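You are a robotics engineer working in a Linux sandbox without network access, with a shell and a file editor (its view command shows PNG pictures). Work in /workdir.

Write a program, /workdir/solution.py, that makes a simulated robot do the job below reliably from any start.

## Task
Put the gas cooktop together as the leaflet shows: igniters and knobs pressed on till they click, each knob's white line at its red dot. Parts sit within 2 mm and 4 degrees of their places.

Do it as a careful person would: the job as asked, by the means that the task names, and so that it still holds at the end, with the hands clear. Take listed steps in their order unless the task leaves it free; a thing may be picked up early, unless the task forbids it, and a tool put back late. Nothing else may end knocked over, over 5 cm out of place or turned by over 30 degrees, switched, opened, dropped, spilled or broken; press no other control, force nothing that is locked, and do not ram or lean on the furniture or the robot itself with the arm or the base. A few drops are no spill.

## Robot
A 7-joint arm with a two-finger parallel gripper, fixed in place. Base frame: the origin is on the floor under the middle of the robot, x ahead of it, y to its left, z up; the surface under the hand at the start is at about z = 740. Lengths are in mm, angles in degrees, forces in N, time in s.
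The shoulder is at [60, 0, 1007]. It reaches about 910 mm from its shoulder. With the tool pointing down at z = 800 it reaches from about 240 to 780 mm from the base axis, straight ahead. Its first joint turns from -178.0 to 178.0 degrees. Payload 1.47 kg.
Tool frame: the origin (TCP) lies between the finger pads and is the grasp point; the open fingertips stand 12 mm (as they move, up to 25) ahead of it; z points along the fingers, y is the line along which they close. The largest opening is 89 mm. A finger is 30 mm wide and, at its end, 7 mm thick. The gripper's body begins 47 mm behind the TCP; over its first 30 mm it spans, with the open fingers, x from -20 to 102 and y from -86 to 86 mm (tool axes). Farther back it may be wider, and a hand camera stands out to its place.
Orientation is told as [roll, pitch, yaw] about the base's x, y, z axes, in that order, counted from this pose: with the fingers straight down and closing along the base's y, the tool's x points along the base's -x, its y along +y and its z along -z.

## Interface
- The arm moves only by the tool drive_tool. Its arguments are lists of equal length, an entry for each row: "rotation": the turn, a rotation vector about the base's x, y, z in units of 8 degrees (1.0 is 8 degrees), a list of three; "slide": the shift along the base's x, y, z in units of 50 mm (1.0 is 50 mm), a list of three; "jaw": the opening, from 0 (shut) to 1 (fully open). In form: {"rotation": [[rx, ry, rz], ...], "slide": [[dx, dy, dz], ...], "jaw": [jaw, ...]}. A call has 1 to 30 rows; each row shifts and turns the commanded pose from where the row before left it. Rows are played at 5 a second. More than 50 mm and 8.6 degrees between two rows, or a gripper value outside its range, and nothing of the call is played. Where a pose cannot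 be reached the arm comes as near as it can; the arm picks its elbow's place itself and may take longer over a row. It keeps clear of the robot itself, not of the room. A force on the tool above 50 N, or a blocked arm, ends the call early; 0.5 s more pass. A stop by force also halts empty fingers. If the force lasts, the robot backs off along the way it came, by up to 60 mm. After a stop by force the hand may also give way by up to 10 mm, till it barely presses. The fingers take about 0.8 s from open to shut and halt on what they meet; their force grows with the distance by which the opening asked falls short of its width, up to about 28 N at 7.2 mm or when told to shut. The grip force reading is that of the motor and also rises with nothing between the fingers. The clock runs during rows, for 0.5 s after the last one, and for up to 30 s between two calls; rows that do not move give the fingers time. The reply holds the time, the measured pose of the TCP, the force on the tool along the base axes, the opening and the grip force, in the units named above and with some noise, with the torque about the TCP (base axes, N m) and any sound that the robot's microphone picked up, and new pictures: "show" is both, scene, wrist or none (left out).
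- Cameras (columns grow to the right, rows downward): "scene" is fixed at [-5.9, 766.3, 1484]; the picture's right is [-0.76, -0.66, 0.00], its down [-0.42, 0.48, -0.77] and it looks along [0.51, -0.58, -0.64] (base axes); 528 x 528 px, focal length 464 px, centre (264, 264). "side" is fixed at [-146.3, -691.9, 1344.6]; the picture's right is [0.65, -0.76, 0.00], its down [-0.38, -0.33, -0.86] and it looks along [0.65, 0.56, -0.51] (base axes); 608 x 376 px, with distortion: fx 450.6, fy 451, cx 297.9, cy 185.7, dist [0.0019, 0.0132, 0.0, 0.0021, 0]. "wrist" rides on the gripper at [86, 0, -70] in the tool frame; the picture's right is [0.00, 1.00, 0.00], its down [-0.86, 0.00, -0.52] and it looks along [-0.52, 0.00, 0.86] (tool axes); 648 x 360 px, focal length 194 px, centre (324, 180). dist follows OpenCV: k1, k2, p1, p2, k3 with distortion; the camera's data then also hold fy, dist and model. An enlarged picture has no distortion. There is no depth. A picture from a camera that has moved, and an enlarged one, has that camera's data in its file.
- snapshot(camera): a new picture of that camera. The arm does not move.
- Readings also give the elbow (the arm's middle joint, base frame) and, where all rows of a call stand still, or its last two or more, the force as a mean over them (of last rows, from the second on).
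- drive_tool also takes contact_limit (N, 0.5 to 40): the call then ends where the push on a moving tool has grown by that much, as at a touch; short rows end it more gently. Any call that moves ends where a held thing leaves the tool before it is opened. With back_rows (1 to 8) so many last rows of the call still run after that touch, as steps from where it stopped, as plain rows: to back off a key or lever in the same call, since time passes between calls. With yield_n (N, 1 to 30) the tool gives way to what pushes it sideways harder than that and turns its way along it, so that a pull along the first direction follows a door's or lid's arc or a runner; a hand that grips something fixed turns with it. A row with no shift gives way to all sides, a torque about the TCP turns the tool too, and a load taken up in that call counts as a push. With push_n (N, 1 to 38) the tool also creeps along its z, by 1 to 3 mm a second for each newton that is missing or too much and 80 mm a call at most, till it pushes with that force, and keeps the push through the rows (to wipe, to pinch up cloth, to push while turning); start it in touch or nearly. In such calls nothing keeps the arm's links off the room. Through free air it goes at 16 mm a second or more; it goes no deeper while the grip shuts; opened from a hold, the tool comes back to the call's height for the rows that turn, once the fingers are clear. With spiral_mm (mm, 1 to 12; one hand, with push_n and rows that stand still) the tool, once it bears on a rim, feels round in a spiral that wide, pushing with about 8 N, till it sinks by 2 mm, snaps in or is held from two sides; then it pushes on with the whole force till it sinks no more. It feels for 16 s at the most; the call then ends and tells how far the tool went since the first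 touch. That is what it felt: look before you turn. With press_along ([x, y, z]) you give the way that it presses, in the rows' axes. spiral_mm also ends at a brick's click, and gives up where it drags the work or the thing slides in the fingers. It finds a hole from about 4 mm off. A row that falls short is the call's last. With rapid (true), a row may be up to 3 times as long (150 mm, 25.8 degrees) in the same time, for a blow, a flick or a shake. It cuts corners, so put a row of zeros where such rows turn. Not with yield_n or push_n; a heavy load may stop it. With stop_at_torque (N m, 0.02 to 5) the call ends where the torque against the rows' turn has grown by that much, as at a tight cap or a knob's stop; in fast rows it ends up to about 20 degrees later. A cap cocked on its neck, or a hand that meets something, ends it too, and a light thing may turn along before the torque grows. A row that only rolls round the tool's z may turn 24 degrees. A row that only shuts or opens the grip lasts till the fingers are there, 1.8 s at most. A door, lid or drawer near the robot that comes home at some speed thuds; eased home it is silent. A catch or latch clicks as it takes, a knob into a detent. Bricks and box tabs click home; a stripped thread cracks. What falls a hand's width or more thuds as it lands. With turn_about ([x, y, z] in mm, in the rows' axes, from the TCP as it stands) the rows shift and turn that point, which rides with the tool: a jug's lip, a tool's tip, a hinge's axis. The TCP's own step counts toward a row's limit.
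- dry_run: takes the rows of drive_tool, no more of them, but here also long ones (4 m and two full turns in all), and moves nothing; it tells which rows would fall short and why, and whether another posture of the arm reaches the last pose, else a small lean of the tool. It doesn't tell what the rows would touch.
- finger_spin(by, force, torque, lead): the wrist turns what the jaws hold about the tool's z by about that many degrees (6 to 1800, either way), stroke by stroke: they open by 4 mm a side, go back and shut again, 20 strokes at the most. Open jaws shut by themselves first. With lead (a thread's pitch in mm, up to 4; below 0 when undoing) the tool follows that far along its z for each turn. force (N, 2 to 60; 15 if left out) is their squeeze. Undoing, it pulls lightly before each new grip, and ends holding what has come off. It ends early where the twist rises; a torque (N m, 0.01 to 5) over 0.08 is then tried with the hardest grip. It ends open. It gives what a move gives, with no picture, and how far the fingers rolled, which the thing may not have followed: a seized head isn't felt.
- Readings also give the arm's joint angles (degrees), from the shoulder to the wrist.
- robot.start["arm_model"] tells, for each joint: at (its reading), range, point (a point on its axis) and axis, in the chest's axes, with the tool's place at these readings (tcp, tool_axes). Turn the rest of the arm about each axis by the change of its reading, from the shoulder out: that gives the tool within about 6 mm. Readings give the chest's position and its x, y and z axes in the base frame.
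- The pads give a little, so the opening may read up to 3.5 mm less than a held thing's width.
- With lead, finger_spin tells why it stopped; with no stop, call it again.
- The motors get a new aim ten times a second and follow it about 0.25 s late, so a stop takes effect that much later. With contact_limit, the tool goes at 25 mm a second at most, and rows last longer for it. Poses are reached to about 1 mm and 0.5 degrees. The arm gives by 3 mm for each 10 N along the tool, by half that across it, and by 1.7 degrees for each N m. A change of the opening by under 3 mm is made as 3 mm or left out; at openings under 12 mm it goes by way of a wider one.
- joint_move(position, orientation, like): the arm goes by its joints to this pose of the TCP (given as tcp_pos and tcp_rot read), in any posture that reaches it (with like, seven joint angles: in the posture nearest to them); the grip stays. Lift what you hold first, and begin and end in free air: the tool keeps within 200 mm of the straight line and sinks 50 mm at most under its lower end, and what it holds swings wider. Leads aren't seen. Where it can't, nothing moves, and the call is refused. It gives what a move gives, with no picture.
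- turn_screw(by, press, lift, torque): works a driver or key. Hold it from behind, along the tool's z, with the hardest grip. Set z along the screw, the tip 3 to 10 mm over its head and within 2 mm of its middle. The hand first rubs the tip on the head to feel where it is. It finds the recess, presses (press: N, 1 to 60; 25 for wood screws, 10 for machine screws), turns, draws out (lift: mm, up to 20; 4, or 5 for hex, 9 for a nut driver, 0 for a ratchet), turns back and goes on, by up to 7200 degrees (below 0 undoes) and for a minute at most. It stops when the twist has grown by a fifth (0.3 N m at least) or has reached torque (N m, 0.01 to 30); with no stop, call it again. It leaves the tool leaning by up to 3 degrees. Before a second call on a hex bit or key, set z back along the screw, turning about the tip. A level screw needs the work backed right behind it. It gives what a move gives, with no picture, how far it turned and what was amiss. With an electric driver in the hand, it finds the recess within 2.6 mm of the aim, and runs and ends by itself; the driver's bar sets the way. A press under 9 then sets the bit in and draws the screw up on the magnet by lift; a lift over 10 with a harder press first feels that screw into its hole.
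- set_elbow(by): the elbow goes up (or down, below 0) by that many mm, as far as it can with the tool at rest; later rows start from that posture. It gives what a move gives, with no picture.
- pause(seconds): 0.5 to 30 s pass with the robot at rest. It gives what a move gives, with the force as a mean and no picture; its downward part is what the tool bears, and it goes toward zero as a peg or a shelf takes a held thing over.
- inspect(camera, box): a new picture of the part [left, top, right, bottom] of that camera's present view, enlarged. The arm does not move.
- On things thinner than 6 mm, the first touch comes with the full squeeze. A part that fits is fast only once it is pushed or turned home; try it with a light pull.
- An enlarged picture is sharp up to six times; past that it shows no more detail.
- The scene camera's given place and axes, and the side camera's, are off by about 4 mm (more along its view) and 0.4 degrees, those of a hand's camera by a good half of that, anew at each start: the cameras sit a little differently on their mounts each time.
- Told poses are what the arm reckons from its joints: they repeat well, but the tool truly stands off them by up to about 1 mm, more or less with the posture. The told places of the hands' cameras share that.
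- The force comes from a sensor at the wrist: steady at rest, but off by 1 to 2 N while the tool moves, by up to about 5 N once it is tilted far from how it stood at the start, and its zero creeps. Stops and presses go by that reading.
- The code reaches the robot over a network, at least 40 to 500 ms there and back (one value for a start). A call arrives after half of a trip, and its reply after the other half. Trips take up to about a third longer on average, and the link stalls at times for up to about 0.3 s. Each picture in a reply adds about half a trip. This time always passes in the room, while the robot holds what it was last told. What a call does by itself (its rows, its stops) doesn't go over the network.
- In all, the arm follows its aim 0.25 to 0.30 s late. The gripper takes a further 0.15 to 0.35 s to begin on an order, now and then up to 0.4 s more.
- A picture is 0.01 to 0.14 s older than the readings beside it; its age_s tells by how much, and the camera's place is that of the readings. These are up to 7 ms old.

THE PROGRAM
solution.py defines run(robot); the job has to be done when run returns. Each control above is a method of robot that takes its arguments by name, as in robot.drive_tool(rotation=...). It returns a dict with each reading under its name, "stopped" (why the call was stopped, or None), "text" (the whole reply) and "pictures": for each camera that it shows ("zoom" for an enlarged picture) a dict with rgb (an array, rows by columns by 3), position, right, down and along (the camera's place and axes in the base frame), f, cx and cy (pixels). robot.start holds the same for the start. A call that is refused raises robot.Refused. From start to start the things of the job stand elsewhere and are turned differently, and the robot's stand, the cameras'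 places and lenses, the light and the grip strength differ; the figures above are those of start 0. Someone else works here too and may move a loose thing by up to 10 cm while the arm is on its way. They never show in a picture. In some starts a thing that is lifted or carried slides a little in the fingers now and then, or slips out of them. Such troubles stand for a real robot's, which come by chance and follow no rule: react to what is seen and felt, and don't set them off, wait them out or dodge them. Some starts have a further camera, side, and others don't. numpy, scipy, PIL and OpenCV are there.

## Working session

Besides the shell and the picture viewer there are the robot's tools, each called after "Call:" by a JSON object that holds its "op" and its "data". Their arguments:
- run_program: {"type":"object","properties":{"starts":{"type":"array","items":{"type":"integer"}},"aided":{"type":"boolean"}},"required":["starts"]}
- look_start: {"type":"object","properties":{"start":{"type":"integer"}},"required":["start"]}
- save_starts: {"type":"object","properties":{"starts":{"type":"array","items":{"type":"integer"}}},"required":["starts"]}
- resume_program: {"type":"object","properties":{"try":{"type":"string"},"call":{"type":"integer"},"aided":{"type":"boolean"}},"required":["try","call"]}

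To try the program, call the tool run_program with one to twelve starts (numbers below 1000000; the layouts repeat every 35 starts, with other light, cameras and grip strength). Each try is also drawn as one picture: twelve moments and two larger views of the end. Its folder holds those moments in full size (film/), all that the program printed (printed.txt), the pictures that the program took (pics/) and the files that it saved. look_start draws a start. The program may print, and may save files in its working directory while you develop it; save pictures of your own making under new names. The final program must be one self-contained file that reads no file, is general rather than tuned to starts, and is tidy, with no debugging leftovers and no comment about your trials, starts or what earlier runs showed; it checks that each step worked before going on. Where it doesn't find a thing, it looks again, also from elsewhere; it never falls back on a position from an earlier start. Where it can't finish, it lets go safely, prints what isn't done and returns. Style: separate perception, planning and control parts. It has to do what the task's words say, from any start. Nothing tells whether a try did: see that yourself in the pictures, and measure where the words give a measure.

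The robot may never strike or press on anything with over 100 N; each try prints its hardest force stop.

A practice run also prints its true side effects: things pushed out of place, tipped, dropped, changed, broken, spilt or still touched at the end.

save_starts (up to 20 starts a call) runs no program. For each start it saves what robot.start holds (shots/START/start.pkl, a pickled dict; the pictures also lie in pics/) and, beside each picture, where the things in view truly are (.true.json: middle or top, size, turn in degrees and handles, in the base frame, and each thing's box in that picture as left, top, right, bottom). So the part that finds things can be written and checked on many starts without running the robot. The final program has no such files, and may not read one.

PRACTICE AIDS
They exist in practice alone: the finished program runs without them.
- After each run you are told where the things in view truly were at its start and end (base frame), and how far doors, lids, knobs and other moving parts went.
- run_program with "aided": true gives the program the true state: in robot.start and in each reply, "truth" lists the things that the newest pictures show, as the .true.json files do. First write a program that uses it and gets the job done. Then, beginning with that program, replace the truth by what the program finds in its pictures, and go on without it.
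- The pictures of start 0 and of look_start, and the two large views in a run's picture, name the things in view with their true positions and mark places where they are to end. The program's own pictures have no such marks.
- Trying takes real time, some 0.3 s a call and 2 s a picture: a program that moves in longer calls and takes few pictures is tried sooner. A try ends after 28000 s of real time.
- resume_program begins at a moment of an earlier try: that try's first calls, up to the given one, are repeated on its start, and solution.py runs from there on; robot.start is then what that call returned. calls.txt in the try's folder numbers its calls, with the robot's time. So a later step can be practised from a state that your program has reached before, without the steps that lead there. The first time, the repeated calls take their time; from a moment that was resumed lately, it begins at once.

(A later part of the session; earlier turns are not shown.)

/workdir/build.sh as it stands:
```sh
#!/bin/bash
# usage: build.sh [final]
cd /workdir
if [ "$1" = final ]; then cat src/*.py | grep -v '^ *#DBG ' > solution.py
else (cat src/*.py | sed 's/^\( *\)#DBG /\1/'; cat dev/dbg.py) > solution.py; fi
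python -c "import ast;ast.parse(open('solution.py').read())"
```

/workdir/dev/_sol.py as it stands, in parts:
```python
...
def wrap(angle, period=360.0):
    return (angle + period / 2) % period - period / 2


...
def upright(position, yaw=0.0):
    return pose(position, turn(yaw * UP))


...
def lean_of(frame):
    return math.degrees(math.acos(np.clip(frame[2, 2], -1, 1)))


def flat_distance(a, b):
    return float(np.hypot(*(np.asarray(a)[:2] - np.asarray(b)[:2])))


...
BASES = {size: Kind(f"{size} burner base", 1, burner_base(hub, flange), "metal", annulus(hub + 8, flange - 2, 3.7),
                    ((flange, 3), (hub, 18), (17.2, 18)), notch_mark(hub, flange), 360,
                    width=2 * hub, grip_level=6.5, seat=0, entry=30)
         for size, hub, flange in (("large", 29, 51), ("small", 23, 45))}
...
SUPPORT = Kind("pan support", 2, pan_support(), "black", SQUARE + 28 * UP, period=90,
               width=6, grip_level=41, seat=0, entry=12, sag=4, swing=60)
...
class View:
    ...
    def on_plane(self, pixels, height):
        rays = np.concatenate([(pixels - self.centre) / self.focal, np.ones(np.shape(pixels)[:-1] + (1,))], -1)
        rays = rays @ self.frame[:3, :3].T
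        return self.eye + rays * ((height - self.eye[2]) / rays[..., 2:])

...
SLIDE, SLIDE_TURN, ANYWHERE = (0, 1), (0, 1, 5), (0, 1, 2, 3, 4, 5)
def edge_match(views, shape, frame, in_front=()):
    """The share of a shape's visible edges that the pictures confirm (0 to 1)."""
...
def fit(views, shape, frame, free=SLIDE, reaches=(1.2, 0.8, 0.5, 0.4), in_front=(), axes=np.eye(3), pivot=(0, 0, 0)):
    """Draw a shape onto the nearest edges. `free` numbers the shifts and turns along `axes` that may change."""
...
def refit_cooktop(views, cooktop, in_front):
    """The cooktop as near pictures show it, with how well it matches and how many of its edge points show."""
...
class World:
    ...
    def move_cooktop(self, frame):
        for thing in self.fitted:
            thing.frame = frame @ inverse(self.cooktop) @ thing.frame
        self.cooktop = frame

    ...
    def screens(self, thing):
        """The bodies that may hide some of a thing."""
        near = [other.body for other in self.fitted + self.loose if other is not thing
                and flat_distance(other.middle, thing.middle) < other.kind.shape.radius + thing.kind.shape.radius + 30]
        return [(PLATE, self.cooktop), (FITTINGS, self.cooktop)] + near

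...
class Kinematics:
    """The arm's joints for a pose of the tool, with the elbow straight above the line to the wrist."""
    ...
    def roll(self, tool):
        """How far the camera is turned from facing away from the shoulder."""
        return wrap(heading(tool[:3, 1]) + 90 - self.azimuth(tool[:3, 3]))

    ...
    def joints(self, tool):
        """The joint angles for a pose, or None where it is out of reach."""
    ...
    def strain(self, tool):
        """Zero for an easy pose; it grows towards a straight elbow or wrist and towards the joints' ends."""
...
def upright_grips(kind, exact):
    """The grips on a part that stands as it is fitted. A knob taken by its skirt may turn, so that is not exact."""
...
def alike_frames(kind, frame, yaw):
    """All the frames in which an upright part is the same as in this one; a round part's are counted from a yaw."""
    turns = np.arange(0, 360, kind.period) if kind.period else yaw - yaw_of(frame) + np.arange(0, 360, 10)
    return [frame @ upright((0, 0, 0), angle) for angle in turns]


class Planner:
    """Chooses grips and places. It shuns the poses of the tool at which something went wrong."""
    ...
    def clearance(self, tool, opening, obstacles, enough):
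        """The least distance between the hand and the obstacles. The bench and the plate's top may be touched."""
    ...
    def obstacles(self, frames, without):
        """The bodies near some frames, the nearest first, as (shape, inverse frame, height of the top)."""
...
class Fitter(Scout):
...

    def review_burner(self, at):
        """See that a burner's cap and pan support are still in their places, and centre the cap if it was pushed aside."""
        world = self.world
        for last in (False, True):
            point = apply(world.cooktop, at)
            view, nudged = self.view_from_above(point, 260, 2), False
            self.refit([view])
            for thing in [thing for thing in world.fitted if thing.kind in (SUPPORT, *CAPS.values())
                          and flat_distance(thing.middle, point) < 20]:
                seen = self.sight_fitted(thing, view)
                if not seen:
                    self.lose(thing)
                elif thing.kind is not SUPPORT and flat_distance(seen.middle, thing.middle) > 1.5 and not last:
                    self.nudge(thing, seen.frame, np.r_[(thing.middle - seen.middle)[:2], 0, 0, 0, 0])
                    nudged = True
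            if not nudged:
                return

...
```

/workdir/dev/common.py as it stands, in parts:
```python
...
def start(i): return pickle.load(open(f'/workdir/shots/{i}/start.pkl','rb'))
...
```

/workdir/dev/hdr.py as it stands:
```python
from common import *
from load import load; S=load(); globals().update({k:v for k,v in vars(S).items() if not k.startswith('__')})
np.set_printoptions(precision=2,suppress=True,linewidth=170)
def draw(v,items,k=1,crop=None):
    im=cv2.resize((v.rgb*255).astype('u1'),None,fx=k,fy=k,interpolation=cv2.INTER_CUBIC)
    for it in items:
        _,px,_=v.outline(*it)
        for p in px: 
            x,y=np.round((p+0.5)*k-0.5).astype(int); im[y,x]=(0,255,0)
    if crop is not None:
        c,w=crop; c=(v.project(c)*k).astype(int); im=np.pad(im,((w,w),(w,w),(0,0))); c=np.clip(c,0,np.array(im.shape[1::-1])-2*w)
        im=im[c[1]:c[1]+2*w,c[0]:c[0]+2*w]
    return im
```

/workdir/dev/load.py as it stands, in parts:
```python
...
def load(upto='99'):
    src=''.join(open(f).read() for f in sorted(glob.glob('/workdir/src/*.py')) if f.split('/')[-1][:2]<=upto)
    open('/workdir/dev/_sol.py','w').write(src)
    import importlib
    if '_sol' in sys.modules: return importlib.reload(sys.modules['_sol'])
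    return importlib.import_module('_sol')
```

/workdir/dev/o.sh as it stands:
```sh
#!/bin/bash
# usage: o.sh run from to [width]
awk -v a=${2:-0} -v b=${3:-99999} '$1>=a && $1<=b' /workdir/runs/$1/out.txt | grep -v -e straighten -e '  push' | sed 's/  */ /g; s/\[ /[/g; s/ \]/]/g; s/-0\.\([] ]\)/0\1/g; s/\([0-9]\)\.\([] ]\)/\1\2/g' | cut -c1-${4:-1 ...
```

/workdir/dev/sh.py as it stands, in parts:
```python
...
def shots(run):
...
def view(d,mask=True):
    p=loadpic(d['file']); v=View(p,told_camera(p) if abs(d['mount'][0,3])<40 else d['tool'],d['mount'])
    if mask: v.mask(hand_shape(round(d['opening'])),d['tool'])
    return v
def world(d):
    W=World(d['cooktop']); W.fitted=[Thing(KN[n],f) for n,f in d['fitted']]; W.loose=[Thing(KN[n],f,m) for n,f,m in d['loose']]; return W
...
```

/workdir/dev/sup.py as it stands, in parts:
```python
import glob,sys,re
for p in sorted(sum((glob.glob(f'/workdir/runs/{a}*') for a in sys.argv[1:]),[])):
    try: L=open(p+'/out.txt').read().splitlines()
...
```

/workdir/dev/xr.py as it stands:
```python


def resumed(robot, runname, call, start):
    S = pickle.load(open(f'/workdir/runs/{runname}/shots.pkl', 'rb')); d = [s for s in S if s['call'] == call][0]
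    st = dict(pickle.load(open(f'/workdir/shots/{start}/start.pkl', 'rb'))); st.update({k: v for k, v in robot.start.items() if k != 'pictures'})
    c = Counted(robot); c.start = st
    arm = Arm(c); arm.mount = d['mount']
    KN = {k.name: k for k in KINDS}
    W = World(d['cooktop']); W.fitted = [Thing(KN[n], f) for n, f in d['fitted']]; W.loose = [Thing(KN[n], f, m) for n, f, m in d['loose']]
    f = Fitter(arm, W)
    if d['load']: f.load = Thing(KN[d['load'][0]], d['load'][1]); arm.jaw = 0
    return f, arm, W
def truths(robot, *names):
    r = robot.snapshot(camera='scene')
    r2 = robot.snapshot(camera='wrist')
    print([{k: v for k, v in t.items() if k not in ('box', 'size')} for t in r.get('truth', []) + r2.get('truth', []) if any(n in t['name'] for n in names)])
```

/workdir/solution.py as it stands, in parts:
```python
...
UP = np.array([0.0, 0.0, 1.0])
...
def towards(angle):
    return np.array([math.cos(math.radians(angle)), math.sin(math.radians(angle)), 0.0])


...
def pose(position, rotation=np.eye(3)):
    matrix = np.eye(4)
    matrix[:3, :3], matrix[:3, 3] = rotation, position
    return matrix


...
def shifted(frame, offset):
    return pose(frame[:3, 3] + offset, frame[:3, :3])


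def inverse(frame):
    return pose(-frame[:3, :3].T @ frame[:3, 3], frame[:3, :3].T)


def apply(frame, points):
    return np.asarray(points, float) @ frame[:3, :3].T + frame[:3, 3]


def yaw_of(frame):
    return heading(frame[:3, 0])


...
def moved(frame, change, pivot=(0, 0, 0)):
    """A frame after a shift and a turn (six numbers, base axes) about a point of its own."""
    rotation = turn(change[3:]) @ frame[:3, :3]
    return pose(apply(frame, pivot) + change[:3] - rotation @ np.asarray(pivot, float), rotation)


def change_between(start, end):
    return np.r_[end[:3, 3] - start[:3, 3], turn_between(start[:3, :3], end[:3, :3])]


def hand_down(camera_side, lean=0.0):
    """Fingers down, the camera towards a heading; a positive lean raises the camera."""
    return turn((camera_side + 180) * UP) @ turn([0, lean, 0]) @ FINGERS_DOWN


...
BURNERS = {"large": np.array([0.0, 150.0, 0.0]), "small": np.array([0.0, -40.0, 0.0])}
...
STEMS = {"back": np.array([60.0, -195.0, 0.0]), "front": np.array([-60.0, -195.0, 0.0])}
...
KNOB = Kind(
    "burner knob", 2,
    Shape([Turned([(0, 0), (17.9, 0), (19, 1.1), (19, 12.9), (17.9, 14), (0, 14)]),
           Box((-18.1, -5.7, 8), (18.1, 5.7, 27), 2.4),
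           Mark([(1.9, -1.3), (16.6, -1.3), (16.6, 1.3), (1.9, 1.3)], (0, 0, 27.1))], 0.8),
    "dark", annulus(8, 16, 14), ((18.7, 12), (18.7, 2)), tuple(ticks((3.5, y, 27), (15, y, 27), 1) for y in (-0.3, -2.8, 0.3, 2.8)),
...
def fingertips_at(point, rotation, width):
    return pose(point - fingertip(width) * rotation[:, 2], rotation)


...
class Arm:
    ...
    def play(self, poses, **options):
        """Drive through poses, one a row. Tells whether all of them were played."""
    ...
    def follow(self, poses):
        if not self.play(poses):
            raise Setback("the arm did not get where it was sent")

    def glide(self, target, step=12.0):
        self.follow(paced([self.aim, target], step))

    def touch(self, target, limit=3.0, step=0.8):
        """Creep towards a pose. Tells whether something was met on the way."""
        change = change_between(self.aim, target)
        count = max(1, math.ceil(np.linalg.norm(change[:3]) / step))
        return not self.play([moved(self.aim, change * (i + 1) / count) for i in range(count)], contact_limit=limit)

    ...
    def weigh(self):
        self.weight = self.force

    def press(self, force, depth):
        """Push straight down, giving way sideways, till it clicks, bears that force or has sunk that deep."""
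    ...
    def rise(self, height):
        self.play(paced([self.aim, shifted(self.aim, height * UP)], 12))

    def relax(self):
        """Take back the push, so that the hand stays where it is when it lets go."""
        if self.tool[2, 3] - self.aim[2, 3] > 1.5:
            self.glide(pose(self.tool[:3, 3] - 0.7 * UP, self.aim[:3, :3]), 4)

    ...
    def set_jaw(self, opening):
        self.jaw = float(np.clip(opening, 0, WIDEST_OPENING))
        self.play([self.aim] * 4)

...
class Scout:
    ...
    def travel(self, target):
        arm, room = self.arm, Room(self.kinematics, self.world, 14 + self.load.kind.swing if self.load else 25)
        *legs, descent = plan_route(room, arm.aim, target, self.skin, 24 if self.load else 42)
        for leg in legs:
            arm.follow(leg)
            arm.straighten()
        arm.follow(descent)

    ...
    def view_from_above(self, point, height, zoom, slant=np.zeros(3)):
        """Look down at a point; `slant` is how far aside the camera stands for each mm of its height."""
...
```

```bash
cd /workdir; cat > dev/x6.py <<'EOF'


def yaws(robot):
    r = robot.snapshot(camera='wrist')
    return [(t['name'][:5] + t['name'][-4:], t['centre'], t['yaw']) for t in r.get('truth', []) if any(n in t['name'] for n in ('base', 'cap'))]
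def run(robot):
    f, arm, W = resumed(robot, '032_start33', 578, 33)
    yaw = yaw_of(W.cooktop)
    at = BURNERS['large']
    for force, by in ((5, 3.5), (5, -3.5), (10, -3.5), (10, 3.5)):
        tool = fingertips_at(apply(W.cooktop, at + [0, 0, 3.7]), hand_down(yaw + 45), 70)
        arm.jaw = 70
        f.travel(shifted(tool, 60 * UP))
        print('before', yaws(robot))
        arm.glide(shifted(tool, 6 * UP)); arm.weigh(); arm.sounds = ''
        print('touch', arm.touch(shifted(tool, -5 * UP), 3, 1), arm.tool[2, 3] - tool[2, 3], arm.push)
        arm.press(force, 6); print('pressed', arm.tool[2, 3] - tool[2, 3], arm.push, arm.sounds)
        arm.play([moved(arm.aim, np.r_[0, 0, 0, 0, 0, by * s]) for s in (0.2, 0.4, 0.6, 0.8, 1, 1)])
        print('turned', change_between(tool, arm.tool), arm.push, arm.sounds)
        arm.relax(); arm.rise(60)
        print('after', yaws(robot))
        f.view_from_above(apply(W.cooktop, at + [25, 0, 0]), 230, 4)
    knob = [t for t in W.fitted if t.kind is KNOB][0]
    tool = fingertips_at(apply(W.cooktop, STEMS['back'] + [0, 0, 9.3 + 15.5]), hand_down(yaw), 11.4)
    arm.jaw = 22
    f.travel(shifted(tool, 50 * UP)); arm.glide(tool); arm.set_jaw(0); arm.weigh()
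    for i in range(12):
        arm.sounds = ''
        arm.play([shifted(arm.aim, 1.5 * UP)]); print('pull', arm.tool[2, 3] - tool[2, 3], arm.push, arm.sounds, arm.stopped)
        if arm.sounds or arm.tool[2, 3] - tool[2, 3] > 6: break
    arm.touch(shifted(tool, -3 * UP)); arm.relax(); arm.set_jaw(22); arm.rise(50)
    truths(robot, 'burner knob')
    arm.jaw = 0
    top = fingertips_at(apply(W.cooktop, STEMS['back'] + [0, 0, 36.3]), hand_down(yaw), 2)
    f.travel(shifted(top, 20 * UP)); arm.set_jaw(0)
    f.view_from_above(knob.middle, 200, 3); arm.jaw = 0; f.travel(shifted(top, 20 * UP)); arm.set_jaw(0)
    arm.glide(shifted(top, 7 * UP)); arm.weigh(); arm.sounds = ''
    print('touch', arm.touch(shifted(top, -5 * UP)), arm.tool[2, 3] - top[2, 3])
    arm.press(47, 6); print('pressed', arm.tool[2, 3] - top[2, 3], arm.push, arm.sounds)
    arm.relax(); arm.rise(40)
EOF
./build.sh; cat dev/xr.py dev/x6.py >> solution.py
```

```text
(no output)
```

Call:
{"op": "resume_program", "data": {"try": "032_start33", "call": 578, "aided": true}}

```text
start 33: the program ran to its end; ended at 1305 s after 95 calls; force stops 0; side effects: none; picture: runs/034_start33/film.png
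truly, at the start (base frame, mm): large burner base middle [493.0, 424.0, 749.0], turned -100.0 degrees; large burner crown middle [473.0, 537.0, 749.0], turned -155.0 degrees; large burner cap middle [372.0, 505.0, 747.0], turned 29.0 degrees; pan support middle [729.0, 421.0, 766.0], turned -15.0 degrees; knob seal middle [395.0, 10.0, 744.0], turned 79.0 degrees; knob collar middle [365.0, -69.0, 745.0], turned -99.0 degrees; small burner base middle [525.0, -312.0, 749.0], turned -78.0 degrees; small burner crown middle [516.0, -451.0, 749.0], turned -70.0 degrees; small burner cap middle [372.0, -323.0, 747.0], turned 34.0 degrees; pan support middle [729.0, -343.0, 766.0], turned 71.0 degrees; knob seal middle [342.0, -4.0, 744.0], turned 51.0 degrees; knob collar middle [349.0, -222.0, 745.0], turned 39.0 degrees; igniter middle [395.0, 157.0, 744.0], turned 125.0 degrees; burner knob middle [384.0, 310.0, 753.0], turned 53.0 degrees; igniter middle [403.0, 64.0, 744.0], turned -92.0 degrees; burner knob middle [369.0, 233.0, 753.0], turned 59.0 degrees
truly, at the end (base frame, mm): large burner base middle [571.0, 192.0, 788.0], turned -91.0 degrees; large burner crown middle [571.0, 192.0, 799.0], turned 175.0 degrees; large burner cap middle [572.0, 192.0, 809.0], turned -10.0 degrees; pan support middle [571.0, -12.0, 805.0], turned 0.0 degrees; knob collar middle [631.0, -154.0, 784.0], turned -109.0 degrees; small burner base middle [570.0, 2.0, 788.0], turned -91.0 degrees; small burner crown middle [570.0, 1.0, 799.0], turned -30.0 degrees; small burner cap middle [570.0, 0.0, 809.0], turned 84.0 degrees; pan support middle [676.0, -352.0, 766.0], turned 71.0 degrees; knob collar middle [510.0, -154.0, 784.0], turned 59.0 degrees; igniter middle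 [604.0, 2.0, 795.0], turned 22.0 degrees; burner knob middle [630.0, -153.0, 802.0], turned -90.0 degrees; burner knob middle [510.0, -153.0, 802.0], turned -90.0 degrees; gas cooktop middle [570.0, 42.0, 770.0], turned -90.0 degrees; cooktop leaflet middle [843.0, -6.0, 873.0], turned -89.0 degrees; tape measure middle [1070.0, -145.0, 893.0], turned -150.0 degrees
', [570.0, 2.0, 788.0], -90.0), ('small cap', [570.0, 0.0, 809.0], 84.0)]
before [('largebase', [571.0, 192.0, 788.0], -91.0), ('large cap', [570.0, 192.0, 809.0], -10.0), ('smallbase', [570.0, 2.0, 788.0], -90.0), ('small cap', [570.0, 0.0, 809.0], 84.0)]
touch True 0.28355701087218677 [-0.5  0.1  0.4]
pressed -0.016442989127881447 [-1.   0.2  5. ] 
turned [ 0.48 -0.04  0.28  0.    0.   -3.34] [-0.5 -0.8  6. ] 
after [('largebase', [571.0, 192.0, 788.0], -91.0), ('large cap', [570.0, 192.0, 809.0], -10.0), ('smallbase', [570.0, 2.0, 788.0], -90.0), ('small cap', [570.0, 0.0, 809.0], 84.0)]
before [('largebase', [571.0, 192.0, 788.0], -91.0), ('large cap', [570.0, 192.0, 809.0], -10.0), ('smallbase', [570.0, 2.0, 788.0], -90.0), ('small cap', [570.0, 0.0, 809.0], 84.0)]
touch True 0.3835570108720958 [-0.5 -0.1  1. ]
pressed 0.9835570108721186 [-3.7 -0.4 13.3] 
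turned [ 0.98  0.06  0.78  0.    0.   -1.04] [-0.1  0.  -0.2] 
after [('largebase', [571.0, 192.0, 788.0], -91.0), ('large cap', [572.0, 192.0, 809.0], -10.0), ('smallbase', [570.0, 2.0, 788.0], -90.0), ('small cap', [570.0, 0.0, 809.0], 84.0)]
before [('largebase', [571.0, 192.0, 788.0], -91.0), ('large cap', [572.0, 192.0, 809.0], -10.0), ('smallbase', [570.0, 2.0, 788.0], -90.0), ('small cap', [570.0, 0.0, 809.0], 84.0)]
touch True 0.3835570108720958 [-0.1 -0.1  0.5]
pressed -0.016442989127881447 [-4.9 -2.  17.4] 
turned [ 2.28  1.86  1.38  0.22 -0.21  2.76] [-1.8 -0.7  4. ] 
after [('largebase', [571.0, 192.0, 788.0], -91.0), ('large cap', [572.0, 192.0, 809.0], -10.0), ('smallbase', [571.0, 2.0, 788.0], -90.0), ('small cap', [570.0, 0.0, 809.0], 84.0)]
pull -1.5105682212916918 [ 1.2  0.7 -3.6]  
pull -1.5105682212916918 [ 1.5  1.3 -6.8]  
pull -1.5105682212916918 [  2.4   1.4 -11. ]  
pull -1.5105682212916918 [  3.4   1.  -12.6]  
pull -1.5105682212916918 [  5.3   0.5 -16. ]  
pull -1.5105682212916918 [  6.1   0.2 -17.7]  
pull 8.389431778708285 [-0.4  2.2 -3.3] pop 
[{'name': 'burner knob', 'centre': [630.0, -153.0, 803.0], 'yaw': -90.0, 'tilt': 0, 'foot_top_z': [790.0, 817.0]}, {'name': 'burner knob', 'centre': [510.0, -153.0, 802.0], 'yaw': -90.0, 'tilt': 0, 'foot_top_z': [788.0, 815.0]}, {'name': 'burner knob', 'centre': [630.0, -153.0, 803.0], 'yaw': -90.0, 'tilt': 0, 'foot_top_z': [790.0, 817.0]}, {'name': 'burner knob', 'centre': [510.0, -153.0, 802.0], 'yaw': -90.0, 'tilt': 0, 'foot_top_z': [788.0, 815.0]}]
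touch True 1.0665825511300682
pressed -0.23341744887000004 [-5.6  1.4 32.7] snap
```

```bash
cd /workdir/dev; head -8 ../runs/034_start33/printed.txt | cut -c1-200; ./o.sh 032_start32 495 545 150; cat load.py; cat > b2.py <<'EOF'
from sh import *
S_=shots('032_start32'); d=S_[max(S_)]
st=pickle.load(open('/workdir/shots/32/start.pkl','rb')); K=Kinematics(st); W=world(d); P=Planner(K,W)
print(K.shoulder, K.range.T)
t=[t for t in W.loose if t.kind is SUPPORT]; print([(x.middle,yaw_of(x.frame),x.match) for x in t]); t=t[0]
for g in upright_grips(SUPPORT,True):
    for f in alike_frames(SUPPORT,t.frame,0):
        tool=f@g.tool; j=K.joints(tool); j2=K.joints(shifted(tool,70*UP))
        if abs(K.roll(tool))<100: print(round(180-lean_of(tool)),round(K.roll(tool)),j,j2,K.strain(tool),K.strain(shifted(tool,70*UP)),P.clearance(tool,18,P.obstacles([f],t),6))
EOF
python b2.py
```

```text
before [('largebase', [571.0, 192.0, 788.0], -91.0), ('large cap', [570.0, 192.0, 809.0], -10.0), ('smallbase', [570.0, 2.0, 788.0], -90.0), ('small cap', [570.0, 0.0, 809.0], 84.0)]
touch True 0.3835570108720958 [-0.3 -0.1  0.7]
pressed 0.28355701087218677 [-0.6  0.5  4.6] 
turned [ 1.08  0.56  0.28  0.15 -0.14  3.26] [0.6 0.5 4.7] 
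after [('largebase', [571.0, 192.0, 788.0], -91.0), ('large cap', [570.0, 192.0, 809.0], -10.0), ('smallbase', [570.0, 2.0, 788.0], -90.0), ('small cap', [570.0, 0.0, 809.0], 84.0)]
before [('largebase', [571.0, 192.0, 788.0], -91.0), ('large cap', [570.0, 192.0, 809.0], -10.0), ('smallbase', [570.0, 2.0, 788.0], -90.0), ('small cap', [570.0, 0.0, 809.0], 84.0)]
touch True 0.28355701087218677 [-0.5  0.1  0.4]
pressed -0.016442989127881447 [-1.   0.2  5. ] 
499 parked 0.86 [2.2 1.6 -4.1]
502 take pan support [-6 405 -13] m 0.89 cost 0.1 open 18 w 6 at [-46 0 66] lean 0 roll -39 -16
505 again 0.84 [-0.2 -0.3 0]
508 down False [-0.1 0.8 0.6]
509 shut 6.0 27.4
513 held 0.82 [-1.1 -0.1 -0.4 0 0 0.1] 0.85 [-0.4 -0.1 -1.2 0 0.4 0.1]
517 held 0.80 [0.1 0.1 0 0 0 0] 0.84 [0.8 0.1 -1 0 0.4 0]
518 cooktop 0.93 711 [0.4 -0.2 0.3 -0.1]
521 put True [0 0.3 -1.2]
525 check 0.79 [0.2 0.4 0.1]
528 SETBACK pan support there was no room to grip it
529 SETBACK pan support there was no room to grip it
530 SETBACK pan support there was no room to grip it
531 SETBACK pan support there was no room to grip it
532 SETBACK pan support there was no room to grip it
533 SETBACK pan support there was no room to grip it
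534 SETBACK pan support there was no room to grip it
535 SETBACK pan support there was no room to grip it
536 SETBACK pan support there was no room to grip it
537 SETBACK pan support there was no room to grip it
539 END cpu 97
import glob,sys,types
def load(upto='99'):
    src=''.join(open(f).read() for f in sorted(glob.glob('/workdir/src/*.py')) if f.split('/')[-1][:2]<=upto)
    open('/workdir/dev/_sol.py','w').write(src)
    import importlib
    if '_sol' in sys.modules: return importlib.reload(sys.modules['_sol'])
    return importlib.import_module('_sol')
[  60.1    -0.19 1007.  ] [[-175. -116. -175.   -3. -175.  -95. -175.]
 [ 175.  118.  175.  181.  175.  178.  175.]]
[(array([323.17, 793.1 , 766.14]), 18.944042462995508, 0.43638459360773607)]
0 -55 None None inf inf 6
0 39 None None inf inf 6
10 -55 None None inf inf 6
10 39 None None inf inf 6
18 -56 None None inf inf 6
18 40 None None inf inf 6
25 -56 None None inf inf 6
25 40 [ 65.27  72.71   0.    36.21  21.03  54.3  -53.49] [ 64.9   70.54   0.    29.02  19.2   63.23 -50.13] 1.5683465183625371 inf -0.16643913540448807
32 -56 None None inf inf 6
32 40 [ 64.8   65.87   0.    51.33  32.44  43.45 -64.21] [ 64.38  59.91   0.    51.    29.46  49.03 -60.17] 0.060024253778466104 0.07094175715876702 -4.015356104310854
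40 -56 None None inf inf 6
40 40 [ 64.38  62.85   0.    59.5   48.28  37.16 -78.81] [ 63.89  55.95   0.    61.01  43.61  41.2  -73.1 ] 0 0 -4.258663253827194
```

```bash
cd /workdir; cat > dev/x6.py <<'EOF'


def yaws(robot, size):
    r = robot.snapshot(camera='wrist')
    return [(t['name'][-4:], t['centre'][:2], t['yaw']) for t in r.get('truth', []) if size in t['name']]
def run(robot):
    f, arm, W = resumed(robot, '032_start33', 578, 33)
    yaw = yaw_of(W.cooktop)
    at = BURNERS['large']; flange = 51
    centre = apply(W.cooktop, at)
    for side, half, by in ((0, 15, 3), (0, 15, -3), (90, 7, 3), (90, 7, -3)):
        out = towards(yaw + 135)
        tool = fingertips_at(centre + (flange + half + 3) * out + 0.8 * UP, hand_down(yaw - 45 + side), 0)
        arm.jaw = 0
        f.travel(shifted(tool, 60 * UP)); arm.set_jaw(0)
        print('before', yaws(robot, 'large'))
        arm.glide(shifted(tool, 5 * UP)); arm.weigh(); arm.sounds = ''
        print('touch', arm.touch(shifted(tool, -4 * UP), 3, 1), round(arm.tool[2, 3] - tool[2, 3], 1), arm.push)
        arm.follow([pose(arm.tool[:3, 3] + 0.8 * UP, arm.aim[:3, :3])]); arm.weigh()
        print('rim', arm.touch(shifted(arm.aim, -8 * out), 3, 0.8), round((arm.tool - tool)[:3, 3] @ out, 1), arm.push, change_between(tool, arm.tool)[:3])
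        arm.follow([shifted(arm.aim, -1.0 * out)]); print('bear', arm.push)
        pivot = apply(inverse(arm.aim), centre)
        arm.play([moved(arm.aim, np.r_[0, 0, 0, 0, 0, by * s], pivot) for s in (0.2, 0.4, 0.6, 0.8, 1, 1)])
        print('turned', change_between(tool, arm.tool), arm.push, arm.sounds)
        arm.follow([shifted(arm.aim, 4 * out)]); arm.rise(60)
        print('after', yaws(robot, 'large'))
        f.view_from_above(apply(W.cooktop, at + [25, 0, 0]), 230, 4)
EOF
./build.sh; cat dev/xr.py dev/x6.py >> solution.py
```

```text
(no output)
```

Call:
{"op": "resume_program", "data": {"try": "032_start33", "call": 578, "aided": true}}

```text
start 33: the program ran to its end; ended at 1259 s after 65 calls; force stops 0; side effects: none; picture: runs/035_start33/film.png
truly, at the start (base frame, mm): large burner base middle [493.0, 424.0, 749.0], turned -100.0 degrees; large burner crown middle [473.0, 537.0, 749.0], turned -155.0 degrees; large burner cap middle [372.0, 505.0, 747.0], turned 29.0 degrees; pan support middle [729.0, 421.0, 766.0], turned -15.0 degrees; knob seal middle [395.0, 10.0, 744.0], turned 79.0 degrees; knob collar middle [365.0, -69.0, 745.0], turned -99.0 degrees; small burner base middle [525.0, -312.0, 749.0], turned -78.0 degrees; small burner crown middle [516.0, -451.0, 749.0], turned -70.0 degrees; small burner cap middle [372.0, -323.0, 747.0], turned 34.0 degrees; pan support middle [729.0, -343.0, 766.0], turned 71.0 degrees; knob seal middle [342.0, -4.0, 744.0], turned 51.0 degrees; knob collar middle [349.0, -222.0, 745.0], turned 39.0 degrees; igniter middle [395.0, 157.0, 744.0], turned 125.0 degrees; burner knob middle [384.0, 310.0, 753.0], turned 53.0 degrees; igniter middle [403.0, 64.0, 744.0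], turned -92.0 degrees; burner knob middle [369.0, 233.0, 753.0], turned 59.0 degrees
truly, at the end (base frame, mm): large burner base middle [571.0, 191.0, 788.0], turned -90.0 degrees; large burner crown middle [570.0, 192.0, 799.0], turned 175.0 degrees; large burner cap middle [571.0, 192.0, 809.0], turned -10.0 degrees; pan support middle [571.0, -12.0, 805.0], turned 0.0 degrees; knob collar middle [631.0, -154.0, 784.0], turned -109.0 degrees; small burner base middle [570.0, 2.0, 788.0], turned -90.0 degrees; small burner crown middle [570.0, 1.0, 799.0], turned -30.0 degrees; small burner cap middle [570.0, 0.0, 809.0], turned 84.0 degrees; pan support middle [676.0, -352.0, 766.0], turned 71.0 degrees; knob collar middle [510.0, -154.0, 784.0], turned 59.0 degrees; igniter middle [604.0, 2.0, 795.0], turned 22.0 degrees; burner knob middle [630.0, -153.0, 802.0], turned -90.0 degrees; igniter middle [610.0, 192.0, 795.0], turned 34.0 degrees; burner knob middle [510.0, -153.0, 802.0], turned -90.0 degrees; gas cooktop middle [570.0, 42.0, 770.0], turned -90.0 degrees; cooktop leaflet middle [843.0, -6.0, 873.0], turned -89.0 degrees
before [('base', [571.0, 192.0], -91.0), ('rown', [570.0, 192.0], 175.0), (' cap', [570.0, 192.0], -10.0)]
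touch True -0.8 [ 0.  -0.2  0. ]
rim True -5.4 [-0.6  0.7 -0.1] [ 4.19 -3.51  0.42]
bear [-1.1  2.4  0. ]
turned [ 1.69 -6.11  0.42  0.49  0.08  2.86] [-2.3  2.5  1.8] 
after [('base', [571.0, 191.0], -89.0), ('rown', [570.0, 192.0], 177.0), (' cap', [571.0, 191.0], -8.0)]
before [('base', [571.0, 191.0], -89.0), ('rown', [570.0, 192.0], 177.0), (' cap', [571.0, 191.0], -8.0)]
touch True -0.9 [-0.2  0.   0.1]
rim True -5.6 [-0.8  0.6  0.1] [ 2.99 -4.91  0.22]
bear [-2.5  1.4  0.4]
turned [ 5.59 -2.41 -0.08  0.22  0.21 -3.24] [-3.   0.7  0.5] 
after [('base', [571.0, 191.0], -90.0), ('rown', [570.0, 192.0], 175.0), (' cap', [571.0, 191.0], -10.0)]
before [('base', [571.0, 191.0], -90.0), ('rown', [570.0, 192.0], 175.0), (' cap', [571.0, 191.0], -10.0)]
touch True -0.8 [-0.4  0.3  0.4]
rim True -5.9 [-0.7  0.6  0.2] [ 3.62 -4.77  0.22]
bear [-1.9  1.5  0.2]
turned [ 2.02 -6.47  0.32  0.07 -0.07  2.96] [-1.2  2.4 -0.1] 
after [('base', [571.0, 191.0], -89.0), ('rown', [570.0, 192.0], 177.0), (' cap', [570.0, 192.0], -8.0)]
before [('base', [571.0, 191.0], -89.0), ('rown', [570.0, 192.0], 177.0), (' cap', [570.0, 192.0], -8.0)]
touch True -1.0 [-0.2 -0.2  0.3]
rim True -5.9 [-0.7  0.9  0.2] [ 3.22 -5.07  0.02]
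bear [-2.2  1.6  0.2]
turned [ 4.72 -3.57 -0.18 -0.13  0.29 -2.94] [-3.2  1.2  0.7] 
after [('base', [571.0, 191.0], -90.0), ('rown', [570.0, 192.0], 175.0), (' cap', [571.0, 192.0], -10.0)]
```

```bash
cd /workdir; cut -c1-200 runs/035_start33/printed.txt
```

```text
before [('base', [571.0, 192.0], -91.0), ('rown', [570.0, 192.0], 175.0), (' cap', [570.0, 192.0], -10.0)]
touch True -0.8 [ 0.  -0.2  0. ]
rim True -5.4 [-0.6  0.7 -0.1] [ 4.19 -3.51  0.42]
bear [-1.1  2.4  0. ]
turned [ 1.69 -6.11  0.42  0.49  0.08  2.86] [-2.3  2.5  1.8] 
after [('base', [571.0, 191.0], -89.0), ('rown', [570.0, 192.0], 177.0), (' cap', [571.0, 191.0], -8.0)]
before [('base', [571.0, 191.0], -89.0), ('rown', [570.0, 192.0], 177.0), (' cap', [571.0, 191.0], -8.0)]
touch True -0.9 [-0.2  0.   0.1]
rim True -5.6 [-0.8  0.6  0.1] [ 2.99 -4.91  0.22]
bear [-2.5  1.4  0.4]
turned [ 5.59 -2.41 -0.08  0.22  0.21 -3.24] [-3.   0.7  0.5] 
after [('base', [571.0, 191.0], -90.0), ('rown', [570.0, 192.0], 175.0), (' cap', [571.0, 191.0], -10.0)]
before [('base', [571.0, 191.0], -90.0), ('rown', [570.0, 192.0], 175.0), (' cap', [571.0, 191.0], -10.0)]
touch True -0.8 [-0.4  0.3  0.4]
rim True -5.9 [-0.7  0.6  0.2] [ 3.62 -4.77  0.22]
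bear [-1.9  1.5  0.2]
turned [ 2.02 -6.47  0.32  0.07 -0.07  2.96] [-1.2  2.4 -0.1] 
after [('base', [571.0, 191.0], -89.0), ('rown', [570.0, 192.0], 177.0), (' cap', [570.0, 192.0], -8.0)]
before [('base', [571.0, 191.0], -89.0), ('rown', [570.0, 192.0], 177.0), (' cap', [570.0, 192.0], -8.0)]
touch True -1.0 [-0.2 -0.2  0.3]
rim True -5.9 [-0.7  0.9  0.2] [ 3.22 -5.07  0.02]
bear [-2.2  1.6  0.2]
turned [ 4.72 -3.57 -0.18 -0.13  0.29 -2.94] [-3.2  1.2  0.7] 
after [('base', [571.0, 191.0], -90.0), ('rown', [570.0, 192.0], 175.0), (' cap', [571.0, 192.0], -10.0)]
```

```bash
cd /workdir/dev; cat > b3.py <<'EOF'
from sh import *
for run in sorted(os.path.basename(p) for a in sys.argv[1:] for p in glob.glob(f'/workdir/runs/{a}*')):
    S_=shots(run); o=[]
    for c,d in S_.items():
        if 'review_burner' not in d['tag']: continue
        W=world(d); v=view(d)
        fr,m,n=refit_cooktop([v],W.cooktop,[t.body for t in W.fitted]); W.move_cooktop(fr)
        mid=v.on_plane(v.size/2,W.cooktop[2,3])
        t=min([t for t in W.fitted if t.kind in BASES.values()],key=lambda t:flat_distance(t.middle,mid))
        scr=W.screens(t)
        f0=fit([v],t.kind.shape,t.frame,SLIDE,(1.5,1,0.6),scr)
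        ys=np.arange(-6,6.1,0.5); sc=np.array([edge_match([v],t.kind.shape,f0@upright((0,0,0),y),scr) for y in ys])
        fits=[fit([v],t.kind.shape,f0@upright((0,0,0),y),SLIDE_TURN,(1,0.6,0.5),scr) for y in (0,-3,3)]
        b=max(fits,key=lambda f:edge_match([v],t.kind.shape,f,scr))
        o.append(f"{t.kind.name[0]} scan {ys[sc.argmax()]:.1f} {sc.max():.2f}/{sc[12]:.2f}/{np.median(sc):.2f} fit {wrap(yaw_of(b)-yaw_of(t.frame)):.1f} {np.round(change_between(t.frame,b)[:2],1)}")
    print(run,' | '.join(o))
EOF
export OMP_NUM_THREADS=1 OPENBLAS_NUM_THREADS=1; python b3.py 032 025
```

```text
025_start21 
025_start23 
025_start24 
025_start25 
025_start27 
025_start28 
025_start29 
025_start30 
032_start0 l scan 0.0 0.75/0.75/0.62 fit -0.2 [0.1 0.2] | s scan 0.5 0.86/0.86/0.75 fit 0.7 [1.1 0.1]
032_start13 l scan -0.5 0.70/0.70/0.58 fit -0.3 [ 0.6 -0.1] | s scan 0.0 0.91/0.91/0.81 fit -0.1 [ 1.  -0.2]
032_start31 l scan -0.5 0.76/0.75/0.63 fit -0.8 [ 0.2 -0.3] | s scan -0.5 0.90/0.90/0.80 fit -0.4 [ 0.6 -0.1]
032_start32 
032_start33 l scan 3.5 0.69/0.54/0.57 fit 3.4 [-0.7  0.6] | s scan 1.0 0.88/0.87/0.80 fit 1.1 [-1.   0.3] | s scan 0.5 0.89/0.87/0.80 fit 1.1 [-1.   0.3]
032_start34 l scan 3.5 0.75/0.62/0.65 fit 3.4 [0.5 0.6] | s scan -1.0 0.92/0.92/0.82 fit -0.2 [ 1.  -0.4]
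032_start4 l scan -0.5 0.69/0.69/0.60 fit -0.3 [0.2 1.5] | s scan 0.0 0.85/0.85/0.76 fit -0.4 [0.4 0.7]
032_start7 l scan 0.0 0.71/0.71/0.60 fit -0.1 [-0.3  1. ] | s scan -0.5 0.88/0.87/0.79 fit -0.5 [0.5 0.9]
```

```bash
cd /workdir/dev; cat p2.py; echo -----; cat p1.py | head -50; cat common.py
```

```text
from sh import *
import time,sys
from multiprocessing import Pool
def base(run):
    S_=shots(run); d=[d for d in S_.values() if d['tag'].startswith('view_from')][0]
    return Kinematics(start(int(run.split('start')[1])%35)),d
def plan(P,W,th):
    kind=th.kind; at=[a for k,a in STEPS if k is kind][0]; goal=W.cooktop@pose(at+kind.seat*UP)
    h=P.fitting(th,goal)
    return h or P.parking(th), h is not None
def work(a):
    run,seed=a; K,d=base(run); rng=np.random.default_rng(seed); out=[]
    for it in range(12):
        W=world(d); W.loose=[t for t in W.loose if t.kind is not IGNITER or t.lies]; P=Planner(K,W); th=rng.choice([t for t in W.loose if t.kind is not HOLDER])
        if it<3: th=rng.choice([t for t in W.loose if t.kind is IGNITER])
        f0=th.frame
        for _ in range(200):
            th.frame=shifted(f0,rng.uniform(50,100)*towards(rng.uniform(0,360)))
            l=apply(inverse(W.cooktop),th.middle)
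            if W.gaps(apply(th.frame,th.kind.shape.skin),th).min()>1 and -250+th.kind.shape.radius<l[0]<240 and abs(l[1])<520 and W.beyond_plate(th.middle)>-18: break
        else: continue
        t=time.time(); h,direct=plan(P,W,th)
        for k in range(2):
            if h is None and (o:=P.in_the_way(th)): W.loose.remove(o); h,direct=plan(P,W,th)
        if h is None or h.cost>22: out.append(f'{run[-1]} {th.kind.name} {np.round(l[:2])} {round(heading(-th.frame[:3,2])-yaw_of(W.cooktop))%180} {h and round(h.cost)}')
    return out
if __name__=='__main__':
    with Pool(2) as p:
        for o in p.imap(work,[(r,s) for r in ('016_start0','016_start4','016_start7') for s in range(16)]):
            if o: print(' | '.join(o),end=' | ')
-----
from hdr import *
import time,sys
from multiprocessing import Pool
PL=pickle.load(open('plates.pkl','rb')) if glob.glob('plates.pkl') else {}
def world(i):
    s=start(i); T=truth(i); K=Kinematics(s)
    sup=[np.array(t['centre']) for t in T if t['name']=='pan support']
    yaw=round(K.azimuth(np.mean(sup,0))/45)*45; B=upright([60,0,0],yaw)
    if i not in PL:
        sc=View(s['pictures']['scene'],told_camera(s['pictures']['scene']),np.eye(4)); best=None
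        fs=[B@pose([510,y,780]) for y in np.arange(-70,71,2)]
        PL[i]=max(fs,key=lambda f:edge_match([sc],PLATE,f))
    W=World(PL[i])
    for t in T:
        k=[k for k in KINDS if k.name==t['name']][0]; c=np.array(t['centre'],float)
        f=upright([c[0],c[1],740],t['yaw']+90)
        if k is IGNITER: f=pose([c[0],c[1],751.5]) if c[2]>750 else lying([c[0],c[1],744.5],t['yaw'])
        W.loose.append(Thing(k,f))
    return K,W
def work(i):
    K,W=world(i); out=[]; t0=time.time()
    for kind,at in STEPS:
        th=[t for t in W.loose if t.kind is kind][0]
        goals=alike_frames(kind,W.cooktop@pose(at+kind.seat*UP))
        if is_lying(th.frame):
            g=[W.cooktop@lying(FREE_SPOTS[0]+4.5*UP,s) for s in (-90,90)]
            h=plan_handling(K,lying_grips(),[th.frame],g,W.bodies(th))
            if h is None or h.cost>4: out.append(f'lay:{h and round(h.cost,1)}')
            h=plan_handling(K,[raising_grip()],[g[0] if h is None else h.goal],goals,W.bodies(th))
        else: h=plan_handling(K,upright_grips(kind),alike_frames(kind,th.frame),goals,W.bodies(th))
        if h is None or h.cost>3: out.append(f'{kind.name}:{h and (round(h.cost,1),round(180-lean_of(h.tool)),h.opening-h.grip.width)}')
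        W.loose.remove(th); W.fitted.append(Thing(kind,goals[0]))
    return f'{i} {time.time()-t0:.0f}s '+' | '.join(out)
if __name__=='__main__':
    with Pool(2) as p:
        for o in p.imap(work,range(35)): print(o)
import json,glob,pickle
import numpy as np, cv2
from PIL import Image
def start(i): return pickle.load(open(f'/workdir/shots/{i}/start.pkl','rb'))
def truth(i):
    T={}
    for f in glob.glob(f'/workdir/shots/{i}/pics/*.true.json'):
        for t in json.load(open(f))['things']:
            T[(t['name'],tuple(t['centre']))]=t
    return list(T.values())
def loadpic(path):
    p=json.load(open(path.replace('.png','.json')))
    for k in ('position','right','down','along'): p[k]=np.array(p[k])
    p['rgb']=np.array(Image.open(path).convert('RGB'))
    return p
def proj(p,P):
    d=np.asarray(P,float)-p['position']
    z=d@p['along']
    return np.stack([p['cx']+p['f']*(d@p['right'])/z, p['cy']+p.get('fy',p['f'])*(d@p['down'])/z],-1),z
def ortho(p,x0,x1,y0,y1,z,res):
    xs=np.arange(x1,x0,-res); ys=np.arange(y1,y0,-res)
    X,Y=np.meshgrid(xs,ys,indexing='ij')
    uv,zz=proj(p,np.stack([X,Y,np.full_like(X,z)],-1))
    uv[zz<=0]=-10
    return cv2.remap(p['rgb'],(uv[...,0]-.5).astype('f4'),(uv[...,1]-.5).astype('f4'),cv2.INTER_CUBIC)
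def sheet(ims,cols,path):
    h=max(i.shape[0] for i in ims); w=max(i.shape[1] for i in ims)
    rows=(len(ims)+cols-1)//cols
    W=np.zeros((rows*h,cols*w,3),np.uint8)
    for k,i in enumerate(ims):
        if i.ndim==2: i=np.dstack([i]*3)
        W[k//cols*h:k//cols*h+i.shape[0],k%cols*w:k%cols*w+i.shape[1]]=i
    Image.fromarray(W).save(path)
```

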